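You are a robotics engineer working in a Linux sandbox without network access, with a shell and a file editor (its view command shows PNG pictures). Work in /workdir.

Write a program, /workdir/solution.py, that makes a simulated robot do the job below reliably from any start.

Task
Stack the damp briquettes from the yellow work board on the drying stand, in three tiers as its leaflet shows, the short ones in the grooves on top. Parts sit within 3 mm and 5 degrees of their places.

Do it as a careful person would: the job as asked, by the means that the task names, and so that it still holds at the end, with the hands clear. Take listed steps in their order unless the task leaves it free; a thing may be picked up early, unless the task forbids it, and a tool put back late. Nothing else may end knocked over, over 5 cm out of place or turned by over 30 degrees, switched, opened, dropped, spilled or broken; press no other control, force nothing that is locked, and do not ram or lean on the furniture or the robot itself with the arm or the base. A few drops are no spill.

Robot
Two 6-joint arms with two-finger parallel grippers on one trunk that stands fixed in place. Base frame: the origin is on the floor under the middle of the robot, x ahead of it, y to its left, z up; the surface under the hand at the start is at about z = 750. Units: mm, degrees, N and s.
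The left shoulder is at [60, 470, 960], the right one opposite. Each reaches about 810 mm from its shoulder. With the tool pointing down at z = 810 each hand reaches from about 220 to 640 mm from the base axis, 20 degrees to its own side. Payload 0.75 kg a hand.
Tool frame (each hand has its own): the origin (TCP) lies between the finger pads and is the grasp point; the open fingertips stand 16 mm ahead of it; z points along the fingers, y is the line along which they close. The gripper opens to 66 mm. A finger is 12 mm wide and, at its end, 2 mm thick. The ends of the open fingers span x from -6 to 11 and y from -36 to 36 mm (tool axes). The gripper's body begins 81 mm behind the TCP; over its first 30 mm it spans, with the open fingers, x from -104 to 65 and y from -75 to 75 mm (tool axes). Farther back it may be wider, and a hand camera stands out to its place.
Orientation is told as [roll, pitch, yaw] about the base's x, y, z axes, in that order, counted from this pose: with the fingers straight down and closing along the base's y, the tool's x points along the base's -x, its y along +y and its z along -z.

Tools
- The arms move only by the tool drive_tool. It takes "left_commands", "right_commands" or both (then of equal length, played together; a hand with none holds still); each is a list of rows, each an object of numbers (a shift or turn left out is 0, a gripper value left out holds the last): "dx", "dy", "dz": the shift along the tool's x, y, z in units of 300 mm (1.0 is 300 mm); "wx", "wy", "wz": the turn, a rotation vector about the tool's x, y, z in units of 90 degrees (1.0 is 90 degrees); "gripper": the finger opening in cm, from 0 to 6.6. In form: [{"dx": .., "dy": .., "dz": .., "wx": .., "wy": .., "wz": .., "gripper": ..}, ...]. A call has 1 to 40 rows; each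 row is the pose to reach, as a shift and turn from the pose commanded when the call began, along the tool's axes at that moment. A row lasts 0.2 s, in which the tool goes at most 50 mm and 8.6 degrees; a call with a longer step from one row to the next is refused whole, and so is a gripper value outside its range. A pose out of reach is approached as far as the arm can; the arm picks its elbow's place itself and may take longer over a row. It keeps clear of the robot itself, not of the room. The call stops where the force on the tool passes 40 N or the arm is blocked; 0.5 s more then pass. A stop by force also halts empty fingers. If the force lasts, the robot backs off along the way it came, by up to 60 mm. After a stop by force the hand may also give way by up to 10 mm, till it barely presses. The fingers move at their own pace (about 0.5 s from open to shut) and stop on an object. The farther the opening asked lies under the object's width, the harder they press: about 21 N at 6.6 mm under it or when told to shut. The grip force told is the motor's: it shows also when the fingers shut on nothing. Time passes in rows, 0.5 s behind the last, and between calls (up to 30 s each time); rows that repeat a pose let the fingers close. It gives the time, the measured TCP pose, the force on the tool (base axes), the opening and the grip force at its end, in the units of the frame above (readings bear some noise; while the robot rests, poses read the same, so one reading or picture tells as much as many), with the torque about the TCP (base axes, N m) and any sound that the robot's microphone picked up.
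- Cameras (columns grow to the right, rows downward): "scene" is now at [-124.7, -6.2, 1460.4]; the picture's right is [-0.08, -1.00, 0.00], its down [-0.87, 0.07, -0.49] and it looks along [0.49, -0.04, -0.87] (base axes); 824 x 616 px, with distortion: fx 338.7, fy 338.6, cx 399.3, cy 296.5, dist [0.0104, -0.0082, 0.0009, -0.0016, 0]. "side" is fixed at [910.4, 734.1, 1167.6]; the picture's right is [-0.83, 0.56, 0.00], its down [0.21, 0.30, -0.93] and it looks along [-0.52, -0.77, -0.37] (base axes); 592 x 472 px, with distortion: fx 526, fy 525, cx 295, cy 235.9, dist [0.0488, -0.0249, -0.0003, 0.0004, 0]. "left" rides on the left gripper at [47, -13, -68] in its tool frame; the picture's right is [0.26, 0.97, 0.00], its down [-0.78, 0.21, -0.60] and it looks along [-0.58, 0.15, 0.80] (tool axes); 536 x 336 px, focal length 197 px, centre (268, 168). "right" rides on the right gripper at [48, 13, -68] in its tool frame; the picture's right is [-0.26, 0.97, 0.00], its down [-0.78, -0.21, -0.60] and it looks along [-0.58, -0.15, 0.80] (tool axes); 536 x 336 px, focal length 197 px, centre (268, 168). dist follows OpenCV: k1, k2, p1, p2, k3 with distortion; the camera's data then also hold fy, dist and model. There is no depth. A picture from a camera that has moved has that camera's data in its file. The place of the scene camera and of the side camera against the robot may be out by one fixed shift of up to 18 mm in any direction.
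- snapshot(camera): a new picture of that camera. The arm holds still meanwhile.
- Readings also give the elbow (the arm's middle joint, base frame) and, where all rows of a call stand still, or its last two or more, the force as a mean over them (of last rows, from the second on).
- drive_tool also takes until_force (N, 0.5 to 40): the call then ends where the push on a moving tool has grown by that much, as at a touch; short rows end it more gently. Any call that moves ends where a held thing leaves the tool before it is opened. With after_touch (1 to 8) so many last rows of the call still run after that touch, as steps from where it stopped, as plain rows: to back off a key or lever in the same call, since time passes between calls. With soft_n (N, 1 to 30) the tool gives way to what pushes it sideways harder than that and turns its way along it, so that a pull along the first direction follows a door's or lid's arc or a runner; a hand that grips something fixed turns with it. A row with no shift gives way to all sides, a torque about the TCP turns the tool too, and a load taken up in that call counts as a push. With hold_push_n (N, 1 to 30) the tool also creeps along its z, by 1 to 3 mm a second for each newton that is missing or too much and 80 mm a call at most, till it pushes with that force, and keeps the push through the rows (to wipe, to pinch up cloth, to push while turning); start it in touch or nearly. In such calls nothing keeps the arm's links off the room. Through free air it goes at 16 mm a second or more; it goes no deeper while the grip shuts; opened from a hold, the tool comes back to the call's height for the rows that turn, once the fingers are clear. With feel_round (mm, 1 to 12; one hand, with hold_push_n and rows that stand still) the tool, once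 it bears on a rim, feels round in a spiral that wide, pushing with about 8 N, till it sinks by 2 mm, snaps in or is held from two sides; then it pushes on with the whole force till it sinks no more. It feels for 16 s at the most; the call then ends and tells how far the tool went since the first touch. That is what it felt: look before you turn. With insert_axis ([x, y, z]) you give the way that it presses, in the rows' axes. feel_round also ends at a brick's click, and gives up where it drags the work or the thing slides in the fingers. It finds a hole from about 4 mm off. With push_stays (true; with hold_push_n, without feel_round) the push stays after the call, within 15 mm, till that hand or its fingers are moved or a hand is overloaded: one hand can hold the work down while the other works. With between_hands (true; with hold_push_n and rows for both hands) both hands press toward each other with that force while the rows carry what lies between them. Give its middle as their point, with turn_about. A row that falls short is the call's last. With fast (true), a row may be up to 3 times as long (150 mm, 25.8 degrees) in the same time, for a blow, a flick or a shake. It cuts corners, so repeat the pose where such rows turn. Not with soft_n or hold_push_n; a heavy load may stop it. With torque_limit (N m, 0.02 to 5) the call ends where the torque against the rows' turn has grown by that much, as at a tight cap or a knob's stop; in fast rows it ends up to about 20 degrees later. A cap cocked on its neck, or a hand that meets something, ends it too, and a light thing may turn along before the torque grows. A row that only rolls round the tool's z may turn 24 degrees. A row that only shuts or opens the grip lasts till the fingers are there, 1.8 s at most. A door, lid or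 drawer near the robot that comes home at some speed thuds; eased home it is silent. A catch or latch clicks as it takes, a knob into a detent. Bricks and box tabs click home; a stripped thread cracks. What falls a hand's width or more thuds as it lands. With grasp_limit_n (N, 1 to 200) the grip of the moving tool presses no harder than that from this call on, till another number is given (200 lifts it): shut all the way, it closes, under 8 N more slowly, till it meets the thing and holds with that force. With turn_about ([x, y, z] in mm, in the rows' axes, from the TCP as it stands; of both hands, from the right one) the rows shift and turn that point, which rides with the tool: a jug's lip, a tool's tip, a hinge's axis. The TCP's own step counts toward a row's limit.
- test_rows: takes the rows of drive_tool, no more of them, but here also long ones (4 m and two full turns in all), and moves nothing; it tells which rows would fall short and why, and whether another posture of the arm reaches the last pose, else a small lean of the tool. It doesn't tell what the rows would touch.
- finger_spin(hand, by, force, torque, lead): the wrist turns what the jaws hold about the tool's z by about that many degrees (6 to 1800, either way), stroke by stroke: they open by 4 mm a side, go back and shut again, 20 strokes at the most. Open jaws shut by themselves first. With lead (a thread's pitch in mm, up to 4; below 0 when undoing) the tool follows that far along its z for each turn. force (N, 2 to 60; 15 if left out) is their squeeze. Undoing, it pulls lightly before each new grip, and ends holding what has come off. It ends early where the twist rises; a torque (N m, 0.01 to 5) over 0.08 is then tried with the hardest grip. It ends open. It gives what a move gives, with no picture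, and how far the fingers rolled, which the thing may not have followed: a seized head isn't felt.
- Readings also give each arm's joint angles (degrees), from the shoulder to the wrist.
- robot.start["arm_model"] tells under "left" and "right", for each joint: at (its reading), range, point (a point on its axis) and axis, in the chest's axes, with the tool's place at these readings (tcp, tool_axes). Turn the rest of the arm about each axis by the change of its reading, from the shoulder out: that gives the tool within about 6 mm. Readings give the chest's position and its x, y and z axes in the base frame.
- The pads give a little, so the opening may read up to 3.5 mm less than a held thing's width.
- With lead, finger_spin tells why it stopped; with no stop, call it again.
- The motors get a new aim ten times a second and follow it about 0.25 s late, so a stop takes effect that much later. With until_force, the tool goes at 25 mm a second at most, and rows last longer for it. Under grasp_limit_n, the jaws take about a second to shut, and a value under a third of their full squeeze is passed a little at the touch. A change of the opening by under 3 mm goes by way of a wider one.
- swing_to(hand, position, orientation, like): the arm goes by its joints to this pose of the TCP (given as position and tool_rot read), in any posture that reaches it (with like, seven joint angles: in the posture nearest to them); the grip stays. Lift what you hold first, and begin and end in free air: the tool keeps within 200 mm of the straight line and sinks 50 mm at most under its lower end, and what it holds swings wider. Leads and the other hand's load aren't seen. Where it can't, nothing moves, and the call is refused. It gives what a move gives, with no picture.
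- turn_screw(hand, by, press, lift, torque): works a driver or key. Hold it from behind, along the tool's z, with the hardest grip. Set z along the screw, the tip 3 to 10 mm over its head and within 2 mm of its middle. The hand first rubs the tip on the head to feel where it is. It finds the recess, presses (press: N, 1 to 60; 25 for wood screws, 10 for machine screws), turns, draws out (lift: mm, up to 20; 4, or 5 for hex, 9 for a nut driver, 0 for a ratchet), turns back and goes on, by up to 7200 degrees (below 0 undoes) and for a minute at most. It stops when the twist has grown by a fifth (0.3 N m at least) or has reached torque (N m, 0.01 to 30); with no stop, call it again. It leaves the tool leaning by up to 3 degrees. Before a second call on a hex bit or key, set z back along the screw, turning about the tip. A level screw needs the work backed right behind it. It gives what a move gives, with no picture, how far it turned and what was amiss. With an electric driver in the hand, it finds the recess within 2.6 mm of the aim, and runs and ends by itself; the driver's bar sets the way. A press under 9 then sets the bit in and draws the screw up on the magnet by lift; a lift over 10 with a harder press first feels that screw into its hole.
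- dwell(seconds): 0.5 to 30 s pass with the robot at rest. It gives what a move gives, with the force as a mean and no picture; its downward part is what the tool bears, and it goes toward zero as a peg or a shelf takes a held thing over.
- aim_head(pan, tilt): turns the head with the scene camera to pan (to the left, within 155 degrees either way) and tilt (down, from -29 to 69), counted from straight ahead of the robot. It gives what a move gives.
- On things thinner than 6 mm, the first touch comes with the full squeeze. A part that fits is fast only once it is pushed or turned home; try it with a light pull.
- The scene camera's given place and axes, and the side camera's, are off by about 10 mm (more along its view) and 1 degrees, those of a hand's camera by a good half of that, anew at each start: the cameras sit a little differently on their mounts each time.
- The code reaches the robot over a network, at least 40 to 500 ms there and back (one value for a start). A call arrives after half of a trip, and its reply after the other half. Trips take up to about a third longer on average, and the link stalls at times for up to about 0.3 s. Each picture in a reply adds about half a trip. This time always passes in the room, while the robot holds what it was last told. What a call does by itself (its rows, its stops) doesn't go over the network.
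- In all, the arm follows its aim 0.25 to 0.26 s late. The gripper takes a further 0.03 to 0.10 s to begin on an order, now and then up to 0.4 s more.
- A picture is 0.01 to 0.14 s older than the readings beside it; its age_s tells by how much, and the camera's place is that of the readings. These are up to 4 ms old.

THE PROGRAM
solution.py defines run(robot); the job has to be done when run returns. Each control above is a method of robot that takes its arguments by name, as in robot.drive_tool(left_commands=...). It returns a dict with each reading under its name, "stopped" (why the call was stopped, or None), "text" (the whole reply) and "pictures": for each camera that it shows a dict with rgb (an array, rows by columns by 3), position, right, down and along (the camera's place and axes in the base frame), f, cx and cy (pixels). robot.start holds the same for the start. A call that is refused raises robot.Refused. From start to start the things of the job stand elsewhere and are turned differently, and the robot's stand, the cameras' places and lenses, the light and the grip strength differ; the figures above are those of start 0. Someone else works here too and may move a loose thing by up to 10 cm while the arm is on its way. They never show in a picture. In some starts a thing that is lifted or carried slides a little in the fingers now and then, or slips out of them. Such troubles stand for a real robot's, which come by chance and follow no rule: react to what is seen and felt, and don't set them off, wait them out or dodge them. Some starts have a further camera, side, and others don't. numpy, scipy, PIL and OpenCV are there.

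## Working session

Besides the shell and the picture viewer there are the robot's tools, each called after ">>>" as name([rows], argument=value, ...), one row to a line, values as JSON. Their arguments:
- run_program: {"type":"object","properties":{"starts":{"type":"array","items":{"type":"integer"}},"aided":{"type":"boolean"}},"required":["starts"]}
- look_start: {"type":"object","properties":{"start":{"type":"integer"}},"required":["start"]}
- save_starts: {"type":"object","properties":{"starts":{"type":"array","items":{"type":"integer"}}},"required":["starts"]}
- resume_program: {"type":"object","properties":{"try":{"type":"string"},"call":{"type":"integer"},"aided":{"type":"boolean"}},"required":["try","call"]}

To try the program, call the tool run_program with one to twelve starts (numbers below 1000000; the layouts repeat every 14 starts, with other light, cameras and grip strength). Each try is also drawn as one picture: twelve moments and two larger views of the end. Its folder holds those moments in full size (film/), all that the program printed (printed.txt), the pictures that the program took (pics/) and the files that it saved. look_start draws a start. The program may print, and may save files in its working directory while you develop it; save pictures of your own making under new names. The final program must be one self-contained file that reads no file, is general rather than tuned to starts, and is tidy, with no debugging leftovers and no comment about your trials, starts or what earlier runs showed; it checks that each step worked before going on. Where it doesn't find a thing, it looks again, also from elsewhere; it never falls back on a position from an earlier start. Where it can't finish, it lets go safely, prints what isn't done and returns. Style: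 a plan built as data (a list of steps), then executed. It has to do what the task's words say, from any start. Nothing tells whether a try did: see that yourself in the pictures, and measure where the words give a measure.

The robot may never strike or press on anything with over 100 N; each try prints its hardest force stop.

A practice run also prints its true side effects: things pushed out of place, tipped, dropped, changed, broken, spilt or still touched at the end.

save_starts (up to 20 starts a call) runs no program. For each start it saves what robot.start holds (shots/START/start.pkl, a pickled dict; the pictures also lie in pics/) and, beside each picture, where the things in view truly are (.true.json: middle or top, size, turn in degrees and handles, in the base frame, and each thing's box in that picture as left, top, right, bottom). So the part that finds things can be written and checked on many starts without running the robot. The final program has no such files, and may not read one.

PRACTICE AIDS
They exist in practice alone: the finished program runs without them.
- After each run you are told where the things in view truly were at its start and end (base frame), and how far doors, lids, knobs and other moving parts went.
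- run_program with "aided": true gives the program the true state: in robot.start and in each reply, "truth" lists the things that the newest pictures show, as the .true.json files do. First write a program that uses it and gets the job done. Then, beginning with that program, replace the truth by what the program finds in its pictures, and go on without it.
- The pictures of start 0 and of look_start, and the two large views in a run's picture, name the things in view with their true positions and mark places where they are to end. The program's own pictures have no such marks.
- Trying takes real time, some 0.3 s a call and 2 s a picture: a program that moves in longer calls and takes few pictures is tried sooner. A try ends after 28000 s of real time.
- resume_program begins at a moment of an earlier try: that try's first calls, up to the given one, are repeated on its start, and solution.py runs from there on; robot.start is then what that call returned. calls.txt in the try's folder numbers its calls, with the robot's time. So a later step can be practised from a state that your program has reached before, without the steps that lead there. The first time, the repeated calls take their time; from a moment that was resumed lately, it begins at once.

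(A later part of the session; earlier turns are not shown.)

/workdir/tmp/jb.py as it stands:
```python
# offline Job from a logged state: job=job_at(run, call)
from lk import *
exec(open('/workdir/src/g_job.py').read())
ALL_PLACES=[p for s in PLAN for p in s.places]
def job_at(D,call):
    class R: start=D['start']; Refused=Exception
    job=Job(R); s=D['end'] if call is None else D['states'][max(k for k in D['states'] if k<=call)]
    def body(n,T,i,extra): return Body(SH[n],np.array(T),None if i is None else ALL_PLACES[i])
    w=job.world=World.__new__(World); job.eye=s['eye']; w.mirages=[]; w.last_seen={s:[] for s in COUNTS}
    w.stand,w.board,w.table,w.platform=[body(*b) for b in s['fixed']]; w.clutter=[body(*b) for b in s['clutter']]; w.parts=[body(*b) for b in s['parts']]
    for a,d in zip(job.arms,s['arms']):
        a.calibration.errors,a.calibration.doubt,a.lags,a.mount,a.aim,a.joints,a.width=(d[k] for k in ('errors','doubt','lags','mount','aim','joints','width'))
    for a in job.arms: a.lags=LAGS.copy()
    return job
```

>>> run_program(starts=[102,158,121,107,172,186,163,160,161,164,167,173], aided=true)

```text
start 102: the program ran to its end; ended at 1210 s after 659 calls; force stops 0; side effects: none; picture: runs/020_start102/film.png
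truly, at the start (base frame, mm): long damp briquette middle [346.0, 293.0, 776.0], turned 79.0 degrees; long damp briquette middle [430.0, 279.0, 776.0], turned 90.0 degrees; long damp briquette middle [486.0, 279.0, 776.0], turned -88.0 degrees; long damp briquette middle [542.0, 279.0, 776.0], turned -91.0 degrees; notched rail middle [523.0, 59.0, 794.0], turned -90.0 degrees; notched rail middle [570.0, 59.0, 794.0], turned -90.0 degrees; long damp briquette middle [598.0, 279.0, 776.0], turned 91.0 degrees; long damp briquette middle [654.0, 279.0, 776.0], turned -92.0 degrees; long damp briquette middle [374.0, -161.0, 776.0], turned -90.0 degrees; long damp briquette middle [430.0, -161.0, 776.0], turned 92.0 degrees; notched rail middle [617.0, 59.0, 794.0], turned -90.0 degrees; notched rail middle [664.0, 59.0, 794.0], turned -90.0 degrees; long damp briquette middle [486.0, -161.0, 776.0], turned -91.0 degrees; long damp briquette middle [558.0, -148.0, 776.0], turned -152.0 degrees; long damp briquette middle [739.0, -181.0, 767.0], turned -60.0 degrees; long damp briquette middle [654.0, -161.0, 776.0], turned -90.0 degrees
truly, at the end (base frame, mm): long damp briquette middle [418.0, 140.0, 860.0], turned -180.0 degrees; long damp briquette middle [419.0, 139.0, 804.0], turned -180.0 degrees; long damp briquette middle [419.0, 86.0, 804.0], turned 1.0 degrees; long damp briquette middle [418.0, 32.0, 804.0], turned 1.0 degrees; notched rail middle [447.0, 58.0, 822.0], turned -90.0 degrees; notched rail middle [391.0, 58.0, 822.0], turned -90.0 degrees; long damp briquette middle [419.0, 86.0, 860.0], turned -180.0 degrees; long damp briquette middle [419.0, 32.0, 860.0], turned 1.0 degrees; long damp briquette middle [420.0, -22.0, 804.0], turned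 1.0 degrees; long damp briquette middle [420.0, 86.0, 916.0], turned 0.0 degrees; notched rail middle [390.0, 59.0, 878.0], turned 90.0 degrees; notched rail middle [447.0, 58.0, 878.0], turned 90.0 degrees; long damp briquette middle [418.0, -23.0, 916.0], turned -180.0 degrees; long damp briquette middle [419.0, -23.0, 860.0], turned -179.0 degrees; long damp briquette middle [420.0, 139.0, 916.0], turned -180.0 degrees; long damp briquette middle [419.0, 32.0, 916.0], turned 0.0 degrees
649 All briquettes are stacked.

start 158: the program ran to its end; ended at 1403 s after 727 calls; force stops 0; side effects: none; picture: runs/020_start158/film.png
truly, at the start (base frame, mm): long damp briquette middle [346.0, 293.0, 776.0], turned 79.0 degrees; long damp briquette middle [430.0, 279.0, 776.0], turned 90.0 degrees; long damp briquette middle [486.0, 279.0, 776.0], turned -88.0 degrees; long damp briquette middle [542.0, 279.0, 776.0], turned -91.0 degrees; notched rail middle [523.0, 59.0, 794.0], turned -90.0 degrees; notched rail middle [570.0, 59.0, 794.0], turned -90.0 degrees; long damp briquette middle [598.0, 279.0, 776.0], turned 91.0 degrees; long damp briquette middle [654.0, 279.0, 776.0], turned -92.0 degrees; long damp briquette middle [374.0, -161.0, 776.0], turned -90.0 degrees; long damp briquette middle [430.0, -161.0, 776.0], turned 92.0 degrees; notched rail middle [617.0, 59.0, 794.0], turned -90.0 degrees; notched rail middle [664.0, 59.0, 794.0], turned -90.0 degrees; long damp briquette middle [486.0, -161.0, 776.0], turned -91.0 degrees; long damp briquette middle [558.0, -148.0, 776.0], turned -152.0 degrees; long damp briquette middle [739.0, -181.0, 767.0], turned -60.0 degrees; long damp briquette middle [654.0, -161.0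, 776.0], turned -90.0 degrees
truly, at the end (base frame, mm): long damp briquette middle [418.0, 139.0, 860.0], turned -180.0 degrees; long damp briquette middle [419.0, 140.0, 804.0], turned -179.0 degrees; long damp briquette middle [418.0, 86.0, 804.0], turned 1.0 degrees; long damp briquette middle [418.0, 32.0, 804.0], turned 1.0 degrees; notched rail middle [447.0, 58.0, 822.0], turned -90.0 degrees; notched rail middle [391.0, 58.0, 822.0], turned -90.0 degrees; long damp briquette middle [418.0, 87.0, 860.0], turned -180.0 degrees; long damp briquette middle [419.0, 33.0, 860.0], turned 1.0 degrees; long damp briquette middle [418.0, -21.0, 804.0], turned 0.0 degrees; long damp briquette middle [420.0, 86.0, 916.0], turned 0.0 degrees; notched rail middle [391.0, 59.0, 878.0], turned 90.0 degrees; notched rail middle [448.0, 58.0, 878.0], turned 90.0 degrees; long damp briquette middle [419.0, -21.0, 916.0], turned -180.0 degrees; long damp briquette middle [420.0, -22.0, 860.0], turned -179.0 degrees; long damp briquette middle [419.0, 140.0, 916.0], turned 180.0 degrees; long damp briquette middle [419.0, 32.0, 916.0], turned 0.0 degrees
612 outer grooves: it is not clear how the short briquette sits in the hand
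717 All briquettes are stacked.

start 121: the program ran to its end; ended at 1065 s after 526 calls; force stops 0; side effects: none; picture: runs/020_start121/film.png
truly, at the start (base frame, mm): long damp briquette middle [245.0, 261.0, 776.0], turned 86.0 degrees; long damp briquette middle [330.0, 229.0, 776.0], turned 90.0 degrees; long damp briquette middle [386.0, 229.0, 776.0], turned -88.0 degrees; long damp briquette middle [442.0, 229.0, 776.0], turned -91.0 degrees; notched rail middle [423.0, 9.0, 794.0], turned -90.0 degrees; notched rail middle [470.0, 9.0, 794.0], turned -90.0 degrees; long damp briquette middle [498.0, 229.0, 776.0], turned 91.0 degrees; long damp briquette middle [561.0, 238.0, 776.0], turned 76.0 degrees; long damp briquette middle [274.0, -211.0, 776.0], turned -90.0 degrees; long damp briquette middle [330.0, -211.0, 776.0], turned 92.0 degrees; notched rail middle [517.0, 9.0, 794.0], turned -90.0 degrees; notched rail middle [564.0, 9.0, 794.0], turned -90.0 degrees; long damp briquette middle [386.0, -211.0, 776.0], turned -91.0 degrees; long damp briquette middle [442.0, -211.0, 776.0], turned -89.0 degrees; long damp briquette middle [658.0, -224.0, 767.0], turned -2.0 degrees; long damp briquette middle [615.0, -14.0, 767.0], turned -80.0 degrees
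truly, at the end (base frame, mm): long damp briquette middle [319.0, 35.0, 916.0], turned 0.0 degrees; long damp briquette middle [318.0, 90.0, 804.0], turned -179.0 degrees; long damp briquette middle [319.0, 37.0, 804.0], turned 0.0 degrees; long damp briquette middle [319.0, 36.0, 860.0], turned 1.0 degrees; notched rail middle [291.0, 8.0, 822.0], turned -90.0 degrees; notched rail middle [347.0, 9.0, 822.0], turned -90.0 degrees; long damp briquette middle [319.0, 90.0, 860.0], turned -179.0 degrees; long damp briquette middle [320.0, 91.0, 917.0], turned -180.0 degrees; long damp briquette middle [320.0, -72.0, 804.0], turned -180.0 degrees; long damp briquette middle [319.0, -17.0, 804.0], turned 0.0 degrees; notched rail middle [348.0, 8.0, 878.0], turned -90.0 degrees; notched rail middle [292.0, 8.0, 878.0], turned -90.0 degrees; long damp briquette middle [319.0, -18.0, 860.0], turned 1.0 degrees; long damp briquette middle [319.0, -72.0, 860.0], turned -179.0 degrees; long damp briquette middle [319.0, -73.0, 916.0], turned 0.0 degrees; long damp briquette middle [320.0, -18.0, 916.0], turned 0.0 degrees
419 third tier: the long briquette does not sit in its place
516 All briquettes are stacked.

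start 107: the program ran to its end; ended at 934 s after 524 calls; force stops 0; side effects: none; picture: runs/020_start107/film.png
truly, at the start (base frame, mm): long damp briquette middle [245.0, 261.0, 776.0], turned 86.0 degrees; long damp briquette middle [330.0, 229.0, 776.0], turned 90.0 degrees; long damp briquette middle [386.0, 229.0, 776.0], turned -88.0 degrees; long damp briquette middle [442.0, 229.0, 776.0], turned -91.0 degrees; notched rail middle [423.0, 9.0, 794.0], turned -90.0 degrees; notched rail middle [470.0, 9.0, 794.0], turned -90.0 degrees; long damp briquette middle [498.0, 229.0, 776.0], turned 91.0 degrees; long damp briquette middle [561.0, 238.0, 776.0], turned 76.0 degrees; long damp briquette middle [274.0, -211.0, 776.0], turned -90.0 degrees; long damp briquette middle [330.0, -211.0, 776.0], turned 92.0 degrees; notched rail middle [517.0, 9.0, 794.0], turned -90.0 degrees; notched rail middle [564.0, 9.0, 794.0], turned -90.0 degrees; long damp briquette middle [386.0, -211.0, 776.0], turned -91.0 degrees; long damp briquette middle [442.0, -211.0, 776.0], turned -89.0 degrees; long damp briquette middle [658.0, -224.0, 767.0], turned -2.0 degrees; long damp briquette middle [615.0, -14.0, 767.0], turned -80.0 degrees
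truly, at the end (base frame, mm): long damp briquette middle [320.0, 36.0, 916.0], turned 1.0 degrees; long damp briquette middle [319.0, 90.0, 804.0], turned -179.0 degrees; long damp briquette middle [319.0, 36.0, 804.0], turned 1.0 degrees; long damp briquette middle [320.0, 89.0, 860.0], turned 1.0 degrees; notched rail middle [291.0, 9.0, 822.0], turned -90.0 degrees; notched rail middle [348.0, 9.0, 822.0], turned -90.0 degrees; long damp briquette middle [319.0, 37.0, 860.0], turned -179.0 degrees; long damp briquette middle [319.0, 90.0, 916.0], turned -180.0 degrees; long damp briquette middle [319.0, -72.0, 804.0], turned -180.0 degrees; long damp briquette middle [319.0, -18.0, 804.0], turned 0.0 degrees; notched rail middle [348.0, 8.0, 878.0], turned -90.0 degrees; notched rail middle [291.0, 8.0, 878.0], turned -90.0 degrees; long damp briquette middle [319.0, -18.0, 860.0], turned 0.0 degrees; long damp briquette middle [319.0, -73.0, 860.0], turned -179.0 degrees; long damp briquette middle [319.0, -73.0, 916.0], turned 0.0 degrees; long damp briquette middle [319.0, -19.0, 916.0], turned 0.0 degrees
402 third tier: the long briquette does not sit in its place
461 outer grooves: it is not clear how the short briquette sits in the hand
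514 All briquettes are stacked.

start 172: the program ran to its end; ended at 1359 s after 757 calls; force stops 0; side effects: none; picture: runs/020_start172/film.png
truly, at the start (base frame, mm): long damp briquette middle [346.0, 293.0, 776.0], turned 79.0 degrees; long damp briquette middle [430.0, 279.0, 776.0], turned 90.0 degrees; long damp briquette middle [486.0, 279.0, 776.0], turned -88.0 degrees; long damp briquette middle [542.0, 279.0, 776.0], turned -91.0 degrees; notched rail middle [523.0, 59.0, 794.0], turned -90.0 degrees; notched rail middle [570.0, 59.0, 794.0], turned -90.0 degrees; long damp briquette middle [598.0, 279.0, 776.0], turned 91.0 degrees; long damp briquette middle [654.0, 279.0, 776.0], turned -92.0 degrees; long damp briquette middle [374.0, -161.0, 776.0], turned -90.0 degrees; long damp briquette middle [430.0, -161.0, 776.0], turned 92.0 degrees; notched rail middle [617.0, 59.0, 794.0], turned -90.0 degrees; notched rail middle [664.0, 59.0, 794.0], turned -90.0 degrees; long damp briquette middle [486.0, -161.0, 776.0], turned -91.0 degrees; long damp briquette middle [558.0, -148.0, 776.0], turned -152.0 degrees; long damp briquette middle [739.0, -181.0, 767.0], turned -60.0 degrees; long damp briquette middle [654.0, -161.0, 776.0], turned -90.0 degrees
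truly, at the end (base frame, mm): long damp briquette middle [419.0, 32.0, 804.0], turned -179.0 degrees; long damp briquette middle [420.0, 141.0, 804.0], turned -179.0 degrees; long damp briquette middle [418.0, 86.0, 804.0], turned 1.0 degrees; long damp briquette middle [418.0, 140.0, 860.0], turned 0.0 degrees; notched rail middle [447.0, 58.0, 822.0], turned -90.0 degrees; notched rail middle [392.0, 59.0, 822.0], turned -90.0 degrees; long damp briquette middle [419.0, 86.0, 860.0], turned -179.0 degrees; long damp briquette middle [419.0, 32.0, 860.0], turned 1.0 degrees; long damp briquette middle [419.0, -21.0, 804.0], turned 0.0 degrees; long damp briquette middle [420.0, 86.0, 916.0], turned -1.0 degrees; notched rail middle [391.0, 60.0, 878.0], turned 90.0 degrees; notched rail middle [448.0, 58.0, 878.0], turned 90.0 degrees; long damp briquette middle [419.0, -23.0, 916.0], turned -180.0 degrees; long damp briquette middle [419.0, -23.0, 860.0], turned -179.0 degrees; long damp briquette middle [418.0, 139.0, 916.0], turned 0.0 degrees; long damp briquette middle [419.0, 32.0, 916.0], turned -179.0 degrees
747 All briquettes are stacked.

start 186: the program ran to its end; ended at 1332 s after 742 calls; force stops 0; side effects: none; picture: runs/020_start186/film.png
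truly, at the start (base frame, mm): long damp briquette middle [346.0, 293.0, 776.0], turned 79.0 degrees; long damp briquette middle [430.0, 279.0, 776.0], turned 90.0 degrees; long damp briquette middle [486.0, 279.0, 776.0], turned -88.0 degrees; long damp briquette middle [542.0, 279.0, 776.0], turned -91.0 degrees; notched rail middle [523.0, 59.0, 794.0], turned -90.0 degrees; notched rail middle [570.0, 59.0, 794.0], turned -90.0 degrees; long damp briquette middle [598.0, 279.0, 776.0], turned 91.0 degrees; long damp briquette middle [654.0, 279.0, 776.0], turned -92.0 degrees; long damp briquette middle [374.0, -161.0, 776.0], turned -90.0 degrees; long damp briquette middle [430.0, -161.0, 776.0], turned 92.0 degrees; notched rail middle [617.0, 59.0, 794.0], turned -90.0 degrees; notched rail middle [664.0, 59.0, 794.0], turned -90.0 degrees; long damp briquette middle [486.0, -161.0, 776.0], turned -91.0 degrees; long damp briquette middle [558.0, -148.0, 776.0], turned -152.0 degrees; long damp briquette middle [739.0, -181.0, 767.0], turned -60.0 degrees; long damp briquette middle [654.0, -161.0, 776.0], turned -90.0 degrees
truly, at the end (base frame, mm): long damp briquette middle [420.0, 140.0, 860.0], turned -180.0 degrees; long damp briquette middle [419.0, 140.0, 804.0], turned -179.0 degrees; long damp briquette middle [418.0, 86.0, 804.0], turned 1.0 degrees; long damp briquette middle [419.0, 33.0, 804.0], turned 1.0 degrees; notched rail middle [447.0, 58.0, 822.0], turned -90.0 degrees; notched rail middle [392.0, 59.0, 822.0], turned -90.0 degrees; long damp briquette middle [419.0, 86.0, 860.0], turned -179.0 degrees; long damp briquette middle [419.0, 32.0, 860.0], turned 0.0 degrees; long damp briquette middle [419.0, -22.0, 804.0], turned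 0.0 degrees; long damp briquette middle [420.0, -22.0, 916.0], turned 0.0 degrees; notched rail middle [391.0, 59.0, 878.0], turned -90.0 degrees; notched rail middle [447.0, 58.0, 878.0], turned 90.0 degrees; long damp briquette middle [419.0, 85.0, 916.0], turned -180.0 degrees; long damp briquette middle [418.0, -22.0, 860.0], turned -179.0 degrees; long damp briquette middle [419.0, 139.0, 916.0], turned -179.0 degrees; long damp briquette middle [419.0, 31.0, 916.0], turned 0.0 degrees
732 All briquettes are stacked.

start 163: the program ran to its end; ended at 834 s after 495 calls; force stops 0; side effects: none; picture: runs/020_start163/film.png
truly, at the start (base frame, mm): long damp briquette middle [245.0, 261.0, 776.0], turned 86.0 degrees; long damp briquette middle [330.0, 229.0, 776.0], turned 90.0 degrees; long damp briquette middle [386.0, 229.0, 776.0], turned -88.0 degrees; long damp briquette middle [442.0, 229.0, 776.0], turned -91.0 degrees; notched rail middle [423.0, 9.0, 794.0], turned -90.0 degrees; notched rail middle [470.0, 9.0, 794.0], turned -90.0 degrees; long damp briquette middle [498.0, 229.0, 776.0], turned 91.0 degrees; long damp briquette middle [561.0, 238.0, 776.0], turned 76.0 degrees; long damp briquette middle [274.0, -211.0, 776.0], turned -90.0 degrees; long damp briquette middle [330.0, -211.0, 776.0], turned 92.0 degrees; notched rail middle [517.0, 9.0, 794.0], turned -90.0 degrees; notched rail middle [564.0, 9.0, 794.0], turned -90.0 degrees; long damp briquette middle [386.0, -211.0, 776.0], turned -91.0 degrees; long damp briquette middle [442.0, -211.0, 776.0], turned -89.0 degrees; long damp briquette middle [658.0, -224.0, 767.0], turned -2.0 degrees; long damp briquette middle [615.0, -14.0, 767.0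], turned -80.0 degrees
truly, at the end (base frame, mm): long damp briquette middle [319.0, 35.0, 916.0], turned 1.0 degrees; long damp briquette middle [318.0, 89.0, 804.0], turned -179.0 degrees; long damp briquette middle [318.0, 36.0, 804.0], turned 0.0 degrees; long damp briquette middle [318.0, 89.0, 860.0], turned 1.0 degrees; notched rail middle [291.0, 8.0, 822.0], turned -90.0 degrees; notched rail middle [347.0, 8.0, 822.0], turned -90.0 degrees; long damp briquette middle [318.0, 35.0, 860.0], turned -180.0 degrees; long damp briquette middle [318.0, 90.0, 916.0], turned -180.0 degrees; long damp briquette middle [319.0, -72.0, 804.0], turned -180.0 degrees; long damp briquette middle [319.0, -18.0, 804.0], turned 1.0 degrees; notched rail middle [348.0, 8.0, 878.0], turned -90.0 degrees; notched rail middle [291.0, 8.0, 878.0], turned -90.0 degrees; long damp briquette middle [320.0, -17.0, 860.0], turned 0.0 degrees; long damp briquette middle [318.0, -73.0, 860.0], turned -179.0 degrees; long damp briquette middle [319.0, -73.0, 916.0], turned 0.0 degrees; long damp briquette middle [319.0, -19.0, 916.0], turned 0.0 degrees
485 All briquettes are stacked.

start 160: the program ran to its end; ended at 1122 s after 562 calls; force stops 0; side effects: none; picture: runs/020_start160/film.png
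truly, at the start (base frame, mm): long damp briquette middle [274.0, 279.0, 776.0], turned -92.0 degrees; long damp briquette middle [330.0, 279.0, 776.0], turned 90.0 degrees; long damp briquette middle [386.0, 279.0, 776.0], turned -88.0 degrees; long damp briquette middle [442.0, 279.0, 776.0], turned -91.0 degrees; notched rail middle [423.0, 59.0, 794.0], turned -90.0 degrees; notched rail middle [470.0, 59.0, 794.0], turned -90.0 degrees; long damp briquette middle [498.0, 279.0, 776.0], turned 91.0 degrees; long damp briquette middle [546.0, 339.0, 776.0], turned 112.0 degrees; long damp briquette middle [253.0, -218.0, 776.0], turned -76.0 degrees; long damp briquette middle [330.0, -161.0, 776.0], turned 92.0 degrees; notched rail middle [627.0, -89.0, 785.0], turned 90.0 degrees; notched rail middle [532.0, 47.0, 794.0], turned 84.0 degrees; long damp briquette middle [386.0, -161.0, 776.0], turned -91.0 degrees; long damp briquette middle [442.0, -161.0, 776.0], turned -89.0 degrees; long damp briquette middle [498.0, -161.0, 776.0], turned 88.0 degrees; long damp briquette middle [554.0, -161.0, 776.0], turned -90.0 degrees
truly, at the end (base frame, mm): long damp briquette middle [319.0, 140.0, 804.0], turned 1.0 degrees; long damp briquette middle [319.0, 85.0, 804.0], turned -179.0 degrees; long damp briquette middle [319.0, 33.0, 804.0], turned 0.0 degrees; long damp briquette middle [319.0, 85.0, 860.0], turned 0.0 degrees; notched rail middle [291.0, 58.0, 822.0], turned -90.0 degrees; notched rail middle [348.0, 58.0, 822.0], turned -90.0 degrees; long damp briquette middle [320.0, 139.0, 860.0], turned 180.0 degrees; long damp briquette middle [320.0, 139.0, 916.0], turned 0.0 degrees; long damp briquette middle [319.0, -24.0, 916.0], turned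 -180.0 degrees; long damp briquette middle [318.0, -23.0, 804.0], turned 0.0 degrees; notched rail middle [291.0, 58.0, 878.0], turned 90.0 degrees; notched rail middle [348.0, 57.0, 878.0], turned 90.0 degrees; long damp briquette middle [319.0, 32.0, 916.0], turned -180.0 degrees; long damp briquette middle [319.0, -23.0, 860.0], turned -180.0 degrees; long damp briquette middle [320.0, 31.0, 860.0], turned 0.0 degrees; long damp briquette middle [320.0, 86.0, 916.0], turned -180.0 degrees
552 All briquettes are stacked.

start 161: the program ran to its end; ended at 1001 s after 563 calls; force stops 0; side effects: none; picture: runs/020_start161/film.png
truly, at the start (base frame, mm): long damp briquette middle [274.0, 329.0, 776.0], turned -92.0 degrees; long damp briquette middle [330.0, 329.0, 776.0], turned 90.0 degrees; long damp briquette middle [386.0, 329.0, 776.0], turned -88.0 degrees; long damp briquette middle [442.0, 329.0, 776.0], turned -91.0 degrees; notched rail middle [423.0, 109.0, 794.0], turned -90.0 degrees; notched rail middle [470.0, 109.0, 794.0], turned -90.0 degrees; long damp briquette middle [610.0, 213.0, 767.0], turned 92.0 degrees; long damp briquette middle [513.0, 341.0, 776.0], turned 103.0 degrees; long damp briquette middle [274.0, -111.0, 776.0], turned -90.0 degrees; long damp briquette middle [330.0, -111.0, 776.0], turned 92.0 degrees; notched rail middle [517.0, 109.0, 794.0], turned -90.0 degrees; notched rail middle [564.0, 109.0, 794.0], turned -90.0 degrees; long damp briquette middle [386.0, -111.0, 776.0], turned -91.0 degrees; long damp briquette middle [442.0, -111.0, 776.0], turned -89.0 degrees; long damp briquette middle [629.0, -65.0, 767.0], turned -79.0 degrees; long damp briquette middle [622.0, -166.0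, 772.0], turned 6.0 degrees
truly, at the end (base frame, mm): long damp briquette middle [319.0, 190.0, 860.0], turned -180.0 degrees; long damp briquette middle [320.0, 28.0, 804.0], turned -179.0 degrees; long damp briquette middle [319.0, 136.0, 804.0], turned 1.0 degrees; long damp briquette middle [318.0, 83.0, 804.0], turned 1.0 degrees; notched rail middle [291.0, 109.0, 822.0], turned -90.0 degrees; notched rail middle [347.0, 109.0, 822.0], turned -90.0 degrees; long damp briquette middle [318.0, 191.0, 916.0], turned -179.0 degrees; long damp briquette middle [319.0, 190.0, 804.0], turned -179.0 degrees; long damp briquette middle [318.0, 29.0, 916.0], turned -179.0 degrees; long damp briquette middle [319.0, 136.0, 860.0], turned 0.0 degrees; notched rail middle [290.0, 109.0, 878.0], turned 90.0 degrees; notched rail middle [347.0, 109.0, 878.0], turned 90.0 degrees; long damp briquette middle [319.0, 27.0, 860.0], turned -179.0 degrees; long damp briquette middle [320.0, 84.0, 860.0], turned 0.0 degrees; long damp briquette middle [319.0, 81.0, 916.0], turned -180.0 degrees; long damp briquette middle [318.0, 137.0, 916.0], turned -179.0 degrees
553 All briquettes are stacked.

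start 164: the program ran to its end; ended at 1048 s after 644 calls; force stops 0; side effects: none; picture: runs/020_start164/film.png
truly, at the start (base frame, mm): long damp briquette middle [274.0, 329.0, 776.0], turned -92.0 degrees; long damp briquette middle [330.0, 329.0, 776.0], turned 90.0 degrees; long damp briquette middle [386.0, 329.0, 776.0], turned -88.0 degrees; long damp briquette middle [442.0, 329.0, 776.0], turned -91.0 degrees; notched rail middle [423.0, 109.0, 794.0], turned -90.0 degrees; notched rail middle [470.0, 109.0, 794.0], turned -90.0 degrees; long damp briquette middle [485.0, 329.0, 776.0], turned -87.0 degrees; long damp briquette middle [552.0, 349.0, 776.0], turned 62.0 degrees; long damp briquette middle [292.0, -112.0, 776.0], turned -162.0 degrees; long damp briquette middle [280.0, -314.0, 767.0], turned -40.0 degrees; notched rail middle [517.0, 109.0, 794.0], turned -90.0 degrees; notched rail middle [564.0, 109.0, 794.0], turned -90.0 degrees; long damp briquette middle [386.0, -111.0, 776.0], turned -91.0 degrees; long damp briquette middle [442.0, -111.0, 776.0], turned -89.0 degrees; long damp briquette middle [498.0, -111.0, 776.0], turned 88.0 degrees; long damp briquette middle [670.0, -162.0, 767.0], turned 65.0 degrees
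truly, at the end (base frame, mm): long damp briquette middle [319.0, 190.0, 804.0], turned 0.0 degrees; long damp briquette middle [318.0, 83.0, 804.0], turned -179.0 degrees; long damp briquette middle [319.0, 136.0, 804.0], turned 0.0 degrees; long damp briquette middle [318.0, 136.0, 860.0], turned 1.0 degrees; notched rail middle [291.0, 109.0, 822.0], turned -90.0 degrees; notched rail middle [347.0, 109.0, 822.0], turned -90.0 degrees; long damp briquette middle [319.0, 190.0, 860.0], turned 1.0 degrees; long damp briquette middle [319.0, 29.0, 804.0], turned -179.0 degrees; long damp briquette middle [319.0, 135.0, 916.0], turned -180.0 degrees; long damp briquette middle [320.0, 29.0, 860.0], turned -179.0 degrees; notched rail middle [291.0, 109.0, 878.0], turned 90.0 degrees; notched rail middle [348.0, 109.0, 878.0], turned 90.0 degrees; long damp briquette middle [318.0, 83.0, 860.0], turned -180.0 degrees; long damp briquette middle [319.0, 81.0, 916.0], turned 0.0 degrees; long damp briquette middle [319.0, 28.0, 916.0], turned 0.0 degrees; long damp briquette middle [320.0, 191.0, 916.0], turned 0.0 degrees
560 a long briquette has been pushed out of its place
634 All briquettes are stacked.

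start 167: the program ran to its end; ended at 1037 s after 594 calls; force stops 0; side effects: none; picture: runs/020_start167/film.png
truly, at the start (base frame, mm): long damp briquette middle [274.0, 279.0, 776.0], turned -92.0 degrees; long damp briquette middle [330.0, 279.0, 776.0], turned 90.0 degrees; long damp briquette middle [386.0, 279.0, 776.0], turned -88.0 degrees; long damp briquette middle [442.0, 279.0, 776.0], turned -91.0 degrees; notched rail middle [423.0, 59.0, 794.0], turned -90.0 degrees; notched rail middle [470.0, 59.0, 794.0], turned -90.0 degrees; long damp briquette middle [498.0, 279.0, 776.0], turned 91.0 degrees; long damp briquette middle [554.0, 279.0, 776.0], turned -92.0 degrees; long damp briquette middle [274.0, -161.0, 776.0], turned -90.0 degrees; long damp briquette middle [330.0, -161.0, 776.0], turned 92.0 degrees; notched rail middle [517.0, 59.0, 794.0], turned -90.0 degrees; notched rail middle [637.0, 77.0, 763.0], turned -95.0 degrees; long damp briquette middle [386.0, -161.0, 776.0], turned -91.0 degrees; long damp briquette middle [442.0, -161.0, 776.0], turned -89.0 degrees; long damp briquette middle [498.0, -161.0, 776.0], turned 88.0 degrees; long damp briquette middle [621.0, -174.0, 772.0], turned -151.0 degrees
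truly, at the end (base frame, mm): long damp briquette middle [319.0, 33.0, 860.0], turned -179.0 degrees; long damp briquette middle [319.0, 140.0, 804.0], turned -179.0 degrees; long damp briquette middle [318.0, 87.0, 804.0], turned 0.0 degrees; long damp briquette middle [320.0, 33.0, 804.0], turned 1.0 degrees; notched rail middle [291.0, 60.0, 822.0], turned -90.0 degrees; notched rail middle [346.0, 59.0, 822.0], turned 90.0 degrees; long damp briquette middle [319.0, 140.0, 860.0], turned -179.0 degrees; long damp briquette middle [319.0, 87.0, 860.0], turned 0.0 degrees; long damp briquette middle [318.0, -21.0, 804.0], turned -180.0 degrees; long damp briquette middle [319.0, 32.0, 916.0], turned 0.0 degrees; notched rail middle [291.0, 59.0, 878.0], turned 90.0 degrees; notched rail middle [346.0, 58.0, 878.0], turned 90.0 degrees; long damp briquette middle [318.0, 85.0, 916.0], turned 0.0 degrees; long damp briquette middle [319.0, -22.0, 860.0], turned -180.0 degrees; long damp briquette middle [320.0, -23.0, 916.0], turned 0.0 degrees; long damp briquette middle [318.0, 141.0, 916.0], turned -180.0 degrees
545 outer grooves: it is not clear how the short briquette sits in the hand
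584 All briquettes are stacked.

start 173: the program ran to its end; ended at 956 s after 532 calls; force stops 0; side effects: none; picture: runs/020_start173/film.png
truly, at the start (base frame, mm): long damp briquette middle [274.0, 279.0, 776.0], turned -92.0 degrees; long damp briquette middle [330.0, 279.0, 776.0], turned 90.0 degrees; long damp briquette middle [386.0, 279.0, 776.0], turned -88.0 degrees; long damp briquette middle [442.0, 279.0, 776.0], turned -91.0 degrees; notched rail middle [423.0, 59.0, 794.0], turned -90.0 degrees; notched rail middle [470.0, 59.0, 794.0], turned -90.0 degrees; long damp briquette middle [498.0, 279.0, 776.0], turned 91.0 degrees; long damp briquette middle [554.0, 279.0, 776.0], turned -92.0 degrees; long damp briquette middle [279.0, -236.0, 776.0], turned 3.0 degrees; long damp briquette middle [264.0, -147.0, 776.0], turned -20.0 degrees; notched rail middle [517.0, 59.0, 794.0], turned -90.0 degrees; notched rail middle [564.0, 59.0, 794.0], turned -90.0 degrees; long damp briquette middle [386.0, -161.0, 776.0], turned -91.0 degrees; long damp briquette middle [442.0, -161.0, 776.0], turned -89.0 degrees; long damp briquette middle [521.0, -158.0, 776.0], turned 148.0 degrees; long damp briquette middle [680.0, -166.0, 767.0], turned -127.0 degrees
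truly, at the end (base frame, mm): long damp briquette middle [319.0, 32.0, 860.0], turned -179.0 degrees; long damp briquette middle [318.0, 140.0, 804.0], turned -180.0 degrees; long damp briquette middle [318.0, 86.0, 804.0], turned 1.0 degrees; long damp briquette middle [318.0, 33.0, 804.0], turned 1.0 degrees; notched rail middle [291.0, 58.0, 822.0], turned -90.0 degrees; notched rail middle [348.0, 59.0, 822.0], turned 90.0 degrees; long damp briquette middle [317.0, 140.0, 860.0], turned -180.0 degrees; long damp briquette middle [319.0, 86.0, 860.0], turned 1.0 degrees; long damp briquette middle [320.0, -22.0, 804.0], turned 1.0 degrees; long damp briquette middle [319.0, 31.0, 916.0], turned -179.0 degrees; notched rail middle [291.0, 58.0, 878.0], turned 90.0 degrees; notched rail middle [347.0, 59.0, 878.0], turned -90.0 degrees; long damp briquette middle [319.0, 86.0, 916.0], turned 0.0 degrees; long damp briquette middle [319.0, -22.0, 860.0], turned -180.0 degrees; long damp briquette middle [319.0, -23.0, 916.0], turned -180.0 degrees; long damp briquette middle [318.0, 138.0, 916.0], turned 180.0 degrees
522 All briquettes are stacked.
```

```bash
cd /workdir && cp -r src src_020 && cat tmp/q21.py | head -30; cat tmp/v2.py; cd tmp && OMP_NUM_THREADS=1 python3 q21.py 020 2>&1 | tail -20; grep -h SIDE ../runs/020_*/log.txt | cut -c1-200
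```

```text
# end errors of each run (truth), plus history of 2mm+ ones
from tr import *
def nominal(at): return np.array([np.round((at[0]-27)/54)*54+27,0,np.round((at[2]-45.5)/56)*56+45.5])
H=[]
for pre in sys.argv[1:]:
  for r in sorted(glob.glob('../runs/%s*'%pre)):
    D=pickle.load(open(r+'/dev.pkl','rb')); start=int(r.split('start')[1]); n=len(D['calls'])
    T=[t for t in truth(D,n,start) if t[0]=='long']; E=np.array([t[1]-nominal(t[1]) for t in T]); H+=list(np.hypot(*E[:,:2].T))
    out=[]
    for t,e in zip(T,E):
        if np.hypot(*e[:2])>=2:
            hist=[];last=None
            for c in range(1,n+1):
                if 'truth' not in D['calls'][c-1][2]: continue
                u=[u for u in truth(D,c,start) if u[0]=='long' and np.linalg.norm(u[1]-nominal(t[1]))<6]
                now=tuple((u[0][1]-nominal(t[1]))[:2].astype(int).tolist()) if u else None
                if now!=last and now: hist.append('%d:%d,%d'%(c,*now))
                last=now
            out.append('%s %s'%(nominal(t[1])[::2],' '.join(hist[-6:])))
    print(start,len(T),'max %.1f'%np.hypot(*E[:,:2].T).max(),*['\n     '+o for o in out])
print(np.unique(np.round(H,1),return_counts=True))
from jb import *
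ims=[]
for run in sys.argv[1:]:
    D=load(run); ks=[i for i,L in enumerate(D['looks']) if L['doubt'] is not None]
    calls=sorted({D['looks'][i]['call'] for i in ks})[-2:]
    for c in calls:
        v,B,W,L=scene(D,[i for i in ks if D['looks'][i]['call']==c][-1]); S=[b for b in B if b.shape is STAND][0].pose; k=4
        rgb=(np.clip(v.rgb/255,0,1)**0.55*255).astype(np.uint8)
        im=cv2.resize(rgb,None,fx=k,fy=k,interpolation=cv2.INTER_CUBIC)
        P=[S@p for p in ALL_PLACES[-3:]]; P.sort(key=lambda T:size(T[:3,3]-v.pose[:3,3]))
        for T,col in zip(P[:1],((0,255,0),(0,255,255))):
            h=cv2.convexHull((((v.project(apply(T,SHORT.corners))+.5)*k-.5)*8).astype(np.int32)); cv2.polylines(im,[h],True,col,1,cv2.LINE_AA,3)
        m=(v.project(P[0][:3,3])*k).astype(int); im=window(im,m-(200,160),(320,400)).copy()
        cv2.putText(im,'%s %d  %.2fmm/px'%(run[4:],c,size(P[0][:3,3]-v.pose[:3,3])/v.f[0]/k),(5,18),0,0.55,(255,255,0),2); ims.append(im)
tile(ims,4,'m1.png')
102 12 max 1.4
107 12 max 1.4
121 12 max 1.4
158 12 max 1.4
160 12 max 2.0 
     [ 81.  157.5] 373:2,0 374:1,0 376:2,0
161 12 max 2.2 
     [ 27.  101.5] 246:0,0 248:-1,1 250:-2,1
163 12 max 1.4
164 12 max 1.4
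167 12 max 1.4
172 12 max 1.4
173 12 max 2.2 
     [-81.  101.5] 193:0,0 196:-1,-1 197:0,-2 199:0,1 200:1,0 202:0,-2 
     [-81.  157.5] 419:0,-1 420:2,0 422:0,-2 423:0,0 424:1,-1 425:2,-1
186 12 max 1.0
(array([0. , 1. , 1.4, 2. , 2.2]), array([45, 62, 33,  2,  2]))
652 1190 SIDE left 0.4 0.9 -0.7 0.1d 0/0 ; 0.1 0.1 -0.2 0.2d 100/3 ; -0.8 -0.5 -0.1 0.3d 0/0
657 1204 SIDE right 0.4 0.9 -0.7 0.1d 0/0 ; 0.1 0.1 -0.2 0.2d 0/0 ; -0.8 -0.5 -0.1 0.3d 100/2
517 912 SIDE left 0.4 0.3 -0.0 0.2d 0/0 ; -0.3 0.1 -0.3 0.2d 100/2 ; -0.3 0.3 -0.6 0.4d 0/0
522 927 SIDE right 0.4 0.4 -0.0 0.1d 100/10 ; -0.3 0.1 -0.3 0.2d 0/0 ; -0.3 0.3 -0.6 0.4d 50/5
519 1040 SIDE left -0.6 -0.3 1.3 0.1d 44/11 ; 0.1 -0.0 -0.1 0.2d 0/0 ; -0.1 0.6 -0.4 0.1d 91/4
524 1056 SIDE right -0.6 -0.3 1.3 0.1d 0/0 ; 0.1 -0.1 -0.1 0.3d 100/5 ; -0.1 0.6 -0.4 0.1d 0/0
720 1382 SIDE left 0.4 0.3 -0.1 0.3d 22/4 ; -0.7 -0.6 0.2 0.2d 0/0 ; -0.4 0.4 -0.2 0.2d 68/9
725 1396 SIDE right 0.4 0.3 -0.1 0.3d 0/4 ; -0.7 -0.6 0.2 0.2d 50/8 ; -0.4 0.4 -0.2 0.2d 0/0
555 1098 SIDE left -0.5 0.2 0.7 0.4d 0/0 ; 0.3 0.1 1.4 0.7d 83/2 ; -0.3 0.2 0.2 0.2d 0/0
560 1114 SIDE right -0.5 0.1 0.7 0.4d 68/11 ; 0.3 0.1 1.4 0.7d 0/0 ; -0.3 0.2 0.2 0.2d 18/4
556 980 SIDE left -0.5 -0.3 -0.0 0.2d 100/4 ; -0.1 -0.9 -0.4 0.1d 92/10 ; 0.8 -0.6 -0.3 0.1d 0/0
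561 994 SIDE right -0.5 -0.3 -0.0 0.2d 0/3 ; -0.1 -0.9 -0.4 0.1d 0/0 ; 0.8 -0.6 -0.3 0.1d 35/7
488 812 SIDE left 0.0 0.1 -0.7 0.3d 96/10 ; 0.1 0.2 -0.2 0.4d 0/0 ; 0.2 -0.1 -1.1 0.4d 50/5
493 826 SIDE right 0.0 0.1 -0.7 0.3d 0/0 ; 0.1 0.2 -0.2 0.4d 57/6 ; 0.2 -0.1 -1.1 0.4d 0/0
637 1028 SIDE left 1.9 0.5 -0.2 0.2d 0/0 ; -0.3 0.1 0.3 0.1d 0/0 ; -0.4 0.1 -0.5 0.3d 82/4
642 1042 SIDE right 1.9 0.5 -0.2 0.2d 88/3 ; -0.3 0.1 0.3 0.1d 44/7 ; -0.4 0.1 -0.5 0.3d 0/0
587 1016 SIDE left 0.0 -0.4 -0.4 0.1d 100/5 ; 0.2 0.0 -0.4 0.3d 0/0 ; 0.4 0.1 -0.3 0.1d 0/0
592 1030 SIDE right 0.0 -0.4 -0.4 0.1d 0/0 ; 0.2 0.0 -0.4 0.3d 30/4 ; 0.4 0.2 -0.3 0.1d 73/10
750 1337 SIDE left 0.4 0.2 -0.4 0.2d 0/0 ; -0.0 0.5 0.3 0.2d 80/2 ; 0.4 -0.1 -0.6 0.1d 0/0
755 1352 SIDE right 0.4 0.2 -0.4 0.2d 0/0 ; -0.0 0.5 0.3 0.2d 0/0 ; 0.4 -0.1 -0.6 0.1d 38/5
525 934 SIDE left 0.1 0.4 -0.1 0.2d 0/0 ; 0.1 -0.1 -0.7 0.2d 0/0 ; 0.1 -0.0 0.0 0.2d 100/1
530 949 SIDE right 0.2 0.5 -0.1 0.2d 88/10 ; 0.1 -0.1 -0.7 0.2d 100/4 ; 0.1 -0.0 0.0 0.2d 0/0
735 1310 SIDE left -0.0 0.0 0.2 0.4d 0/0 ; 1.1 -1.0 -0.7 0.4d 0/0 ; 0.1 0.1 -0.2 0.1d 100/2
740 1325 SIDE right -0.0 0.0 0.2 0.4d 0/0 ; 1.1 -1.0 -0.7 0.4d 92/5 ; 0.1 0.1 -0.2 0.1d 0/0
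```

```bash
cd /workdir/tmp && OMP_NUM_THREADS=1 python3 v2.py 020_start164 020_start160 020_start121 020_start186 020_start173 020_start161 && echo ok
```

```text
ok
```

View /workdir/tmp/m1.png

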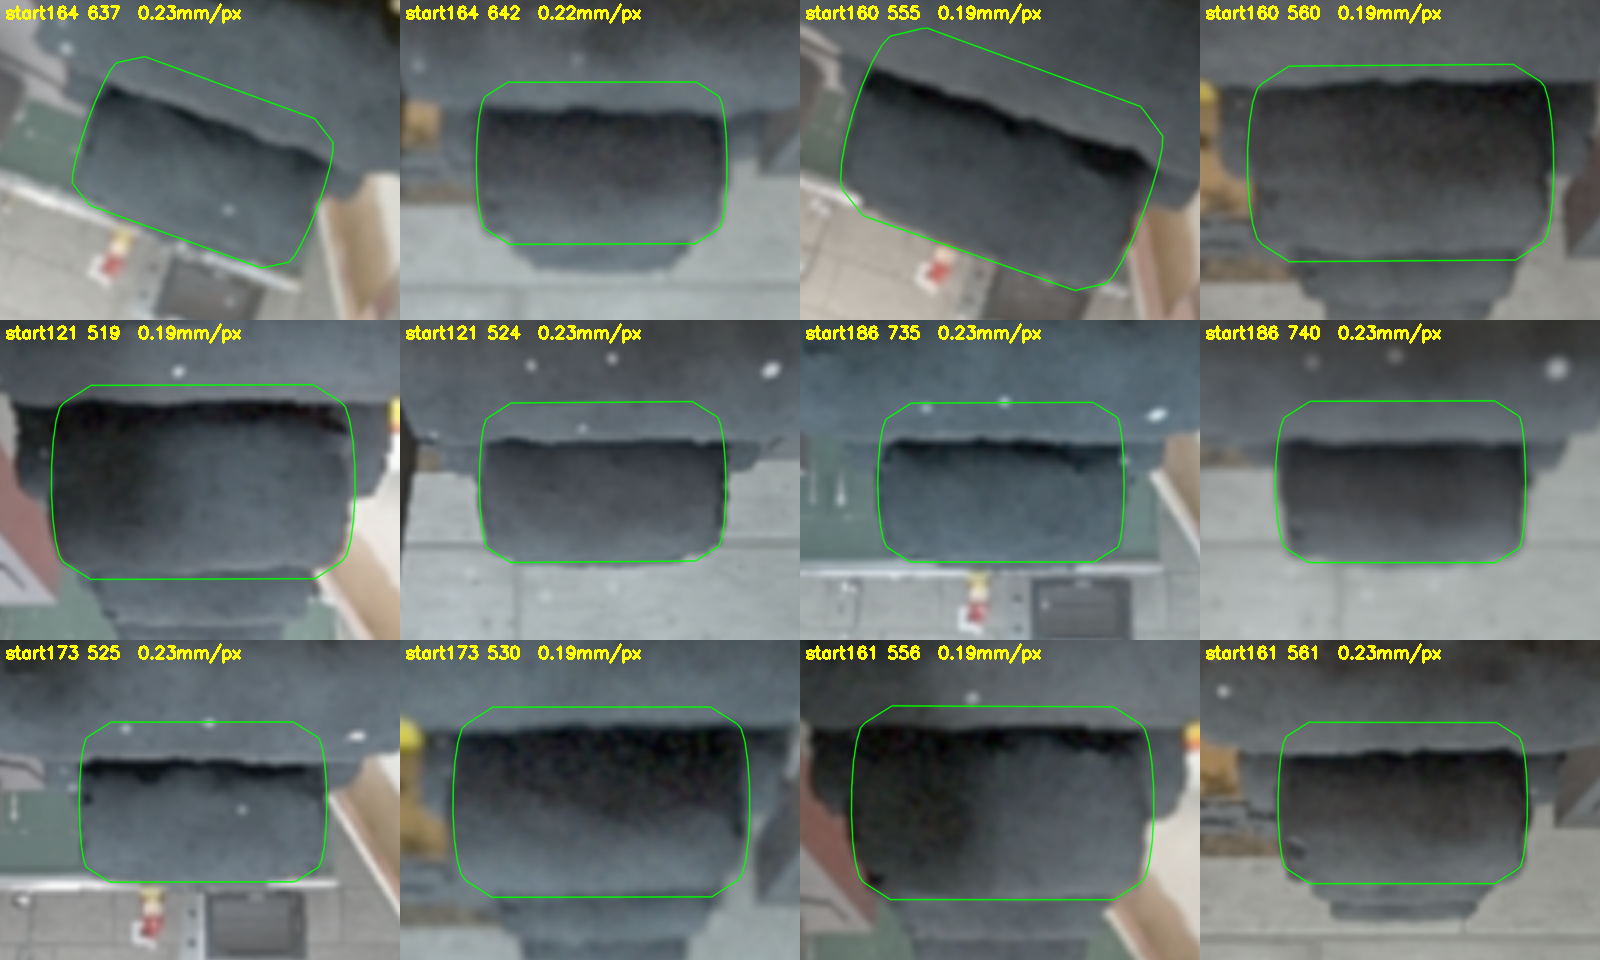

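```bash
cd /workdir && grep -n "TAKE\|PUT\|PRINT\|PLACED\|inhand\|grip" runs/020_start164/log.txt | tail -62 | cut -c1-190
```

```text
595:470 770    grip (0, 16) 54.3 15.8
598:472 772    inhand 91/54 at 302.2 -14.8 45.7 | 4.7 -0.2 6.3 axis -0.005 -1.000 -0.003 up -0.21 0.00 -0.98 w 54.3
599:472 772 PUT right short 321 106 940 hd -0 place z 0.01 0.54 -0.84 grip -0.1 3.3 7.2 q 59 50 49 23 56 142
602:475 780    inhand 91/54 at -0.1 -0.7 210.7 | 4.7 -0.2 6.3 axis -0.005 -1.000 -0.003 up -0.21 0.00 -0.98 w 54.3
608:480 785    inhand 91/54 at -0.6 1.3 185.7 | 4.7 -0.2 6.3 axis -0.005 -1.000 -0.003 up -0.21 0.00 -0.98 w 54.3
613:484 788    inhand 91/54 at 0.8 0.2 182.3 | 4.7 -0.2 6.3 axis -0.005 -1.000 -0.003 up -0.21 0.00 -0.98 w 54.3
618:488 792    inhand 91/54 at 0.0 1.1 184.1 | 4.7 -0.2 6.3 axis -0.005 -1.000 -0.003 up -0.21 0.00 -0.98 w 54.3
621:490 793    inhand 91/54 at 0.1 0.4 182.6 | 4.7 -0.2 6.3 axis -0.005 -1.000 -0.003 up -0.21 0.00 -0.98 w 54.3
622:491 794    grip (62.3,) 62.2 0.0
625:493 796 PLACED SH -0.1 0.6 -0.3 0.1d lags -0.23 -0.38 -0.23 -0.14 -0.02 -0.19 0.14 -0.19 0.16 0.09 0.10 0.25
630:496 804 TAKE right short 426 -183 777 hd -1  z -0.00 -0.21 -0.98 grip 0.0 5.0 5.1 q 42 55 67 -8 69 -42
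637:504 819    grip (0, 16) 54.4 15.6
640:506 820    inhand 89/54 at 287.6 104.7 46.9 | 3.5 -0.2 6.2 axis 0.001 -1.000 0.001 up 0.21 -0.00 -0.98 w 54.4
641:506 820 PUT right short 321 52 940 hd -0 place z 0.00 0.45 -0.89 grip -0.2 4.7 5.3 q 57 43 59 20 58 141
644:509 829    inhand 89/54 at 51.8 -1.6 211.4 | 3.5 -0.2 6.2 axis 0.001 -1.000 0.001 up 0.21 -0.00 -0.98 w 54.4
648:512 832    inhand 89/54 at 54.0 0.0 182.9 | 3.5 -0.2 6.2 axis 0.001 -1.000 0.001 up 0.21 -0.00 -0.98 w 54.4
649:513 833    grip (62.4,) 62.5 0.1
652:515 835 PLACED SH 0.4 0.3 0.0 0.2d lags -0.07 -0.30 -0.55 -0.18 0.07 -0.09 0.21 -0.06 0.06 0.06 0.31 0.30
656:518 843 TAKE right short 626 -35 768 hd -74  z 0.55 0.42 -0.72 grip 0.3 2.8 13.2 q 37 76 36 1 26 -72
665:528 862    grip (0, 16) 34.6 15.9
668:530 863    inhand 82/56 at 139.5 306.5 35.7 | 5.2 0.1 14.1 axis -0.962 0.006 0.273 up -0.27 -0.21 -0.94 w 34.6
669:530 863 PUT right short 492 -18 776 hd 30  z 0.09 0.39 -0.92 grip 1.1 3.0 14.7 q 41 68 41 20 55 7
672:532 869    inhand 82/56 at 124.1 168.8 41.6 | 5.2 0.1 14.1 axis -0.962 0.006 0.273 up -0.27 -0.21 -0.94 w 34.6
676:535 872    inhand 82/56 at 123.4 171.6 19.3 | 5.2 0.1 14.1 axis -0.962 0.006 0.273 up -0.27 -0.21 -0.94 w 34.6
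677:536 873    grip (42.6,) 42.8 0.1
680:538 875 PLACED  lags -0.13 -0.45 -0.20 -0.25 -0.10 -0.57 0.20 -0.17 0.15 0.57 0.32 0.39
684:541 883 TAKE left short 497 -26 776 hd 28  z 0.23 -0.44 -0.87 grip 0.0 3.8 6.0 q -46 68 45 -12 38 18
692:550 898    grip (0, 16) 54.3 15.5
695:552 900    inhand 59/54 at 131.1 174.8 45.6 | 4.4 -0.0 5.3 axis -0.001 -1.000 -0.001 up 0.00 0.00 -1.00 w 54.3
696:552 900 PUT left short 322 160 940 hd -0 place z 0.00 0.26 -0.97 grip 0.0 4.4 5.3 q -55 31 76 9 85 29
699:554 904    inhand 59/54 at -55.7 1.5 211.4 | 4.4 -0.0 5.3 axis -0.001 -1.000 -0.001 up 0.00 0.00 -1.00 w 54.3
703:557 907    inhand 59/54 at -54.3 0.0 182.4 | 4.4 -0.0 5.3 axis -0.001 -1.000 -0.001 up 0.00 0.00 -1.00 w 54.3
704:558 909    grip (62.3,) 62.2 0.1
707:560 910 PLACED SH -0.4 -0.0 -0.5 0.3d lags -0.07 -0.24 -0.47 -0.26 0.11 -0.20 0.09 -0.09 0.29 0.08 0.40 0.09
708:560 910 PRINT a long briquette has been pushed out of its place
712:563 916 TAKE left short 321 51 940 hd 180  z -0.00 0.00 -1.00 grip 0.0 3.8 6.0 q -58 40 60 0 80 27
719:571 931    grip (0, 16) 54.3 15.9
722:573 933    inhand 74/48 at 54.1 0.6 210.0 | 3.2 -0.1 7.4 axis -0.001 -1.000 -0.001 up 0.00 0.00 -1.00 w 54.3
723:573 933 PUT left short 492 267 776 hd 60  z 0.00 0.00 -1.00 grip -0.1 3.2 7.4 q -25 50 76 0 54 -0
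726:575 937    inhand 74/48 at -166.6 171.9 45.4 | 3.2 -0.1 7.4 axis -0.001 -1.000 -0.001 up 0.00 0.00 -1.00 w 54.3
731:579 941    inhand 74/48 at -162.1 170.3 19.4 | 3.2 -0.1 7.4 axis -0.001 -1.000 -0.001 up 0.00 0.00 -1.00 w 54.3
732:580 943    grip (62.3,) 62.2 0.1
735:582 944 PLACED  lags 0.09 -0.23 -0.39 -0.23 -0.10 -0.02 0.19 -0.24 0.43 0.12 0.36 0.34
739:584 949 TAKE left long  321 22 914 hd -1  z -0.01 0.00 -1.00 grip 3.8 0.0 5.0 q -59 47 54 -0 80 -63
746:592 964    grip (0, 16) 33.3 15.4
749:594 966    inhand 80/55 at 81.8 -1.2 186.3 | 2.7 0.1 3.4 axis -0.999 0.001 -0.033 up 0.03 -0.00 -1.00 w 33.3
750:594 966 PUT left long  321 25 916 hd -0 place z -0.03 0.00 -1.00 grip 2.8 -0.1 3.3 q -59 46 54 -1 81 -63
753:596 968    inhand 79/62 at 81.9 -1.3 185.3 | 2.8 0.1 3.9 axis -0.999 0.005 -0.037 up 0.04 -0.00 -1.00 w 33.3
758:600 972    inhand 82/58 at 81.2 0.1 159.4 | 2.9 0.1 2.9 axis -1.000 0.004 -0.011 up 0.01 0.00 -1.00 w 33.3
763:604 976    inhand 81/66 at 80.1 0.4 159.2 | 2.9 0.1 2.8 axis -1.000 0.006 -0.006 up 0.01 0.00 -1.00 w 33.3
768:608 979    inhand 76/65 at 81.2 0.1 160.1 | 3.0 0.0 2.5 axis -1.000 0.007 0.001 up -0.00 0.00 -1.00 w 33.3
769:609 981    grip (41.3,) 41.2 0.1
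772:611 983 PLACED LO 0.1 -0.0 -0.2 0.7d lags -0.09 -0.36 -0.31 -0.24 -0.26 -0.21 0.19 -0.26 0.53 0.07 0.18 0.24
776:614 990 TAKE left short 498 265 776 hd -120  z -0.18 0.10 -0.98 grip 0.0 5.0 5.1 q -25 59 60 1 73 -1
783:622 1002    grip (0, 16) 54.3 15.2
786:624 1004    inhand 78/58 at -160.4 173.9 47.9 | 4.4 -0.1 5.8 axis -0.004 -1.000 -0.002 up 0.21 0.00 -0.98 w 54.3
787:624 1004 PUT left short 321 52 940 hd -0 place z 0.00 -0.05 -1.00 grip -0.0 5.5 4.7 q -58 38 63 -1 76 28
790:626 1008    inhand 78/58 at 53.2 0.6 211.9 | 4.4 -0.1 5.8 axis -0.004 -1.000 -0.002 up 0.21 0.00 -0.98 w 54.3
794:629 1011    inhand 78/58 at 53.9 -0.1 183.2 | 4.4 -0.1 5.8 axis -0.004 -1.000 -0.002 up 0.21 0.00 -0.98 w 54.3
795:630 1013    grip (62.3,) 62.2 0.2
798:632 1015 PLACED SH -0.3 0.1 0.3 0.1d lags -0.05 -0.44 -0.28 -0.21 -0.35 -0.08 0.06 -0.43 0.67 -0.02 0.10 0.20
800:634 1021 PRINT All briquettes are stacked.
```

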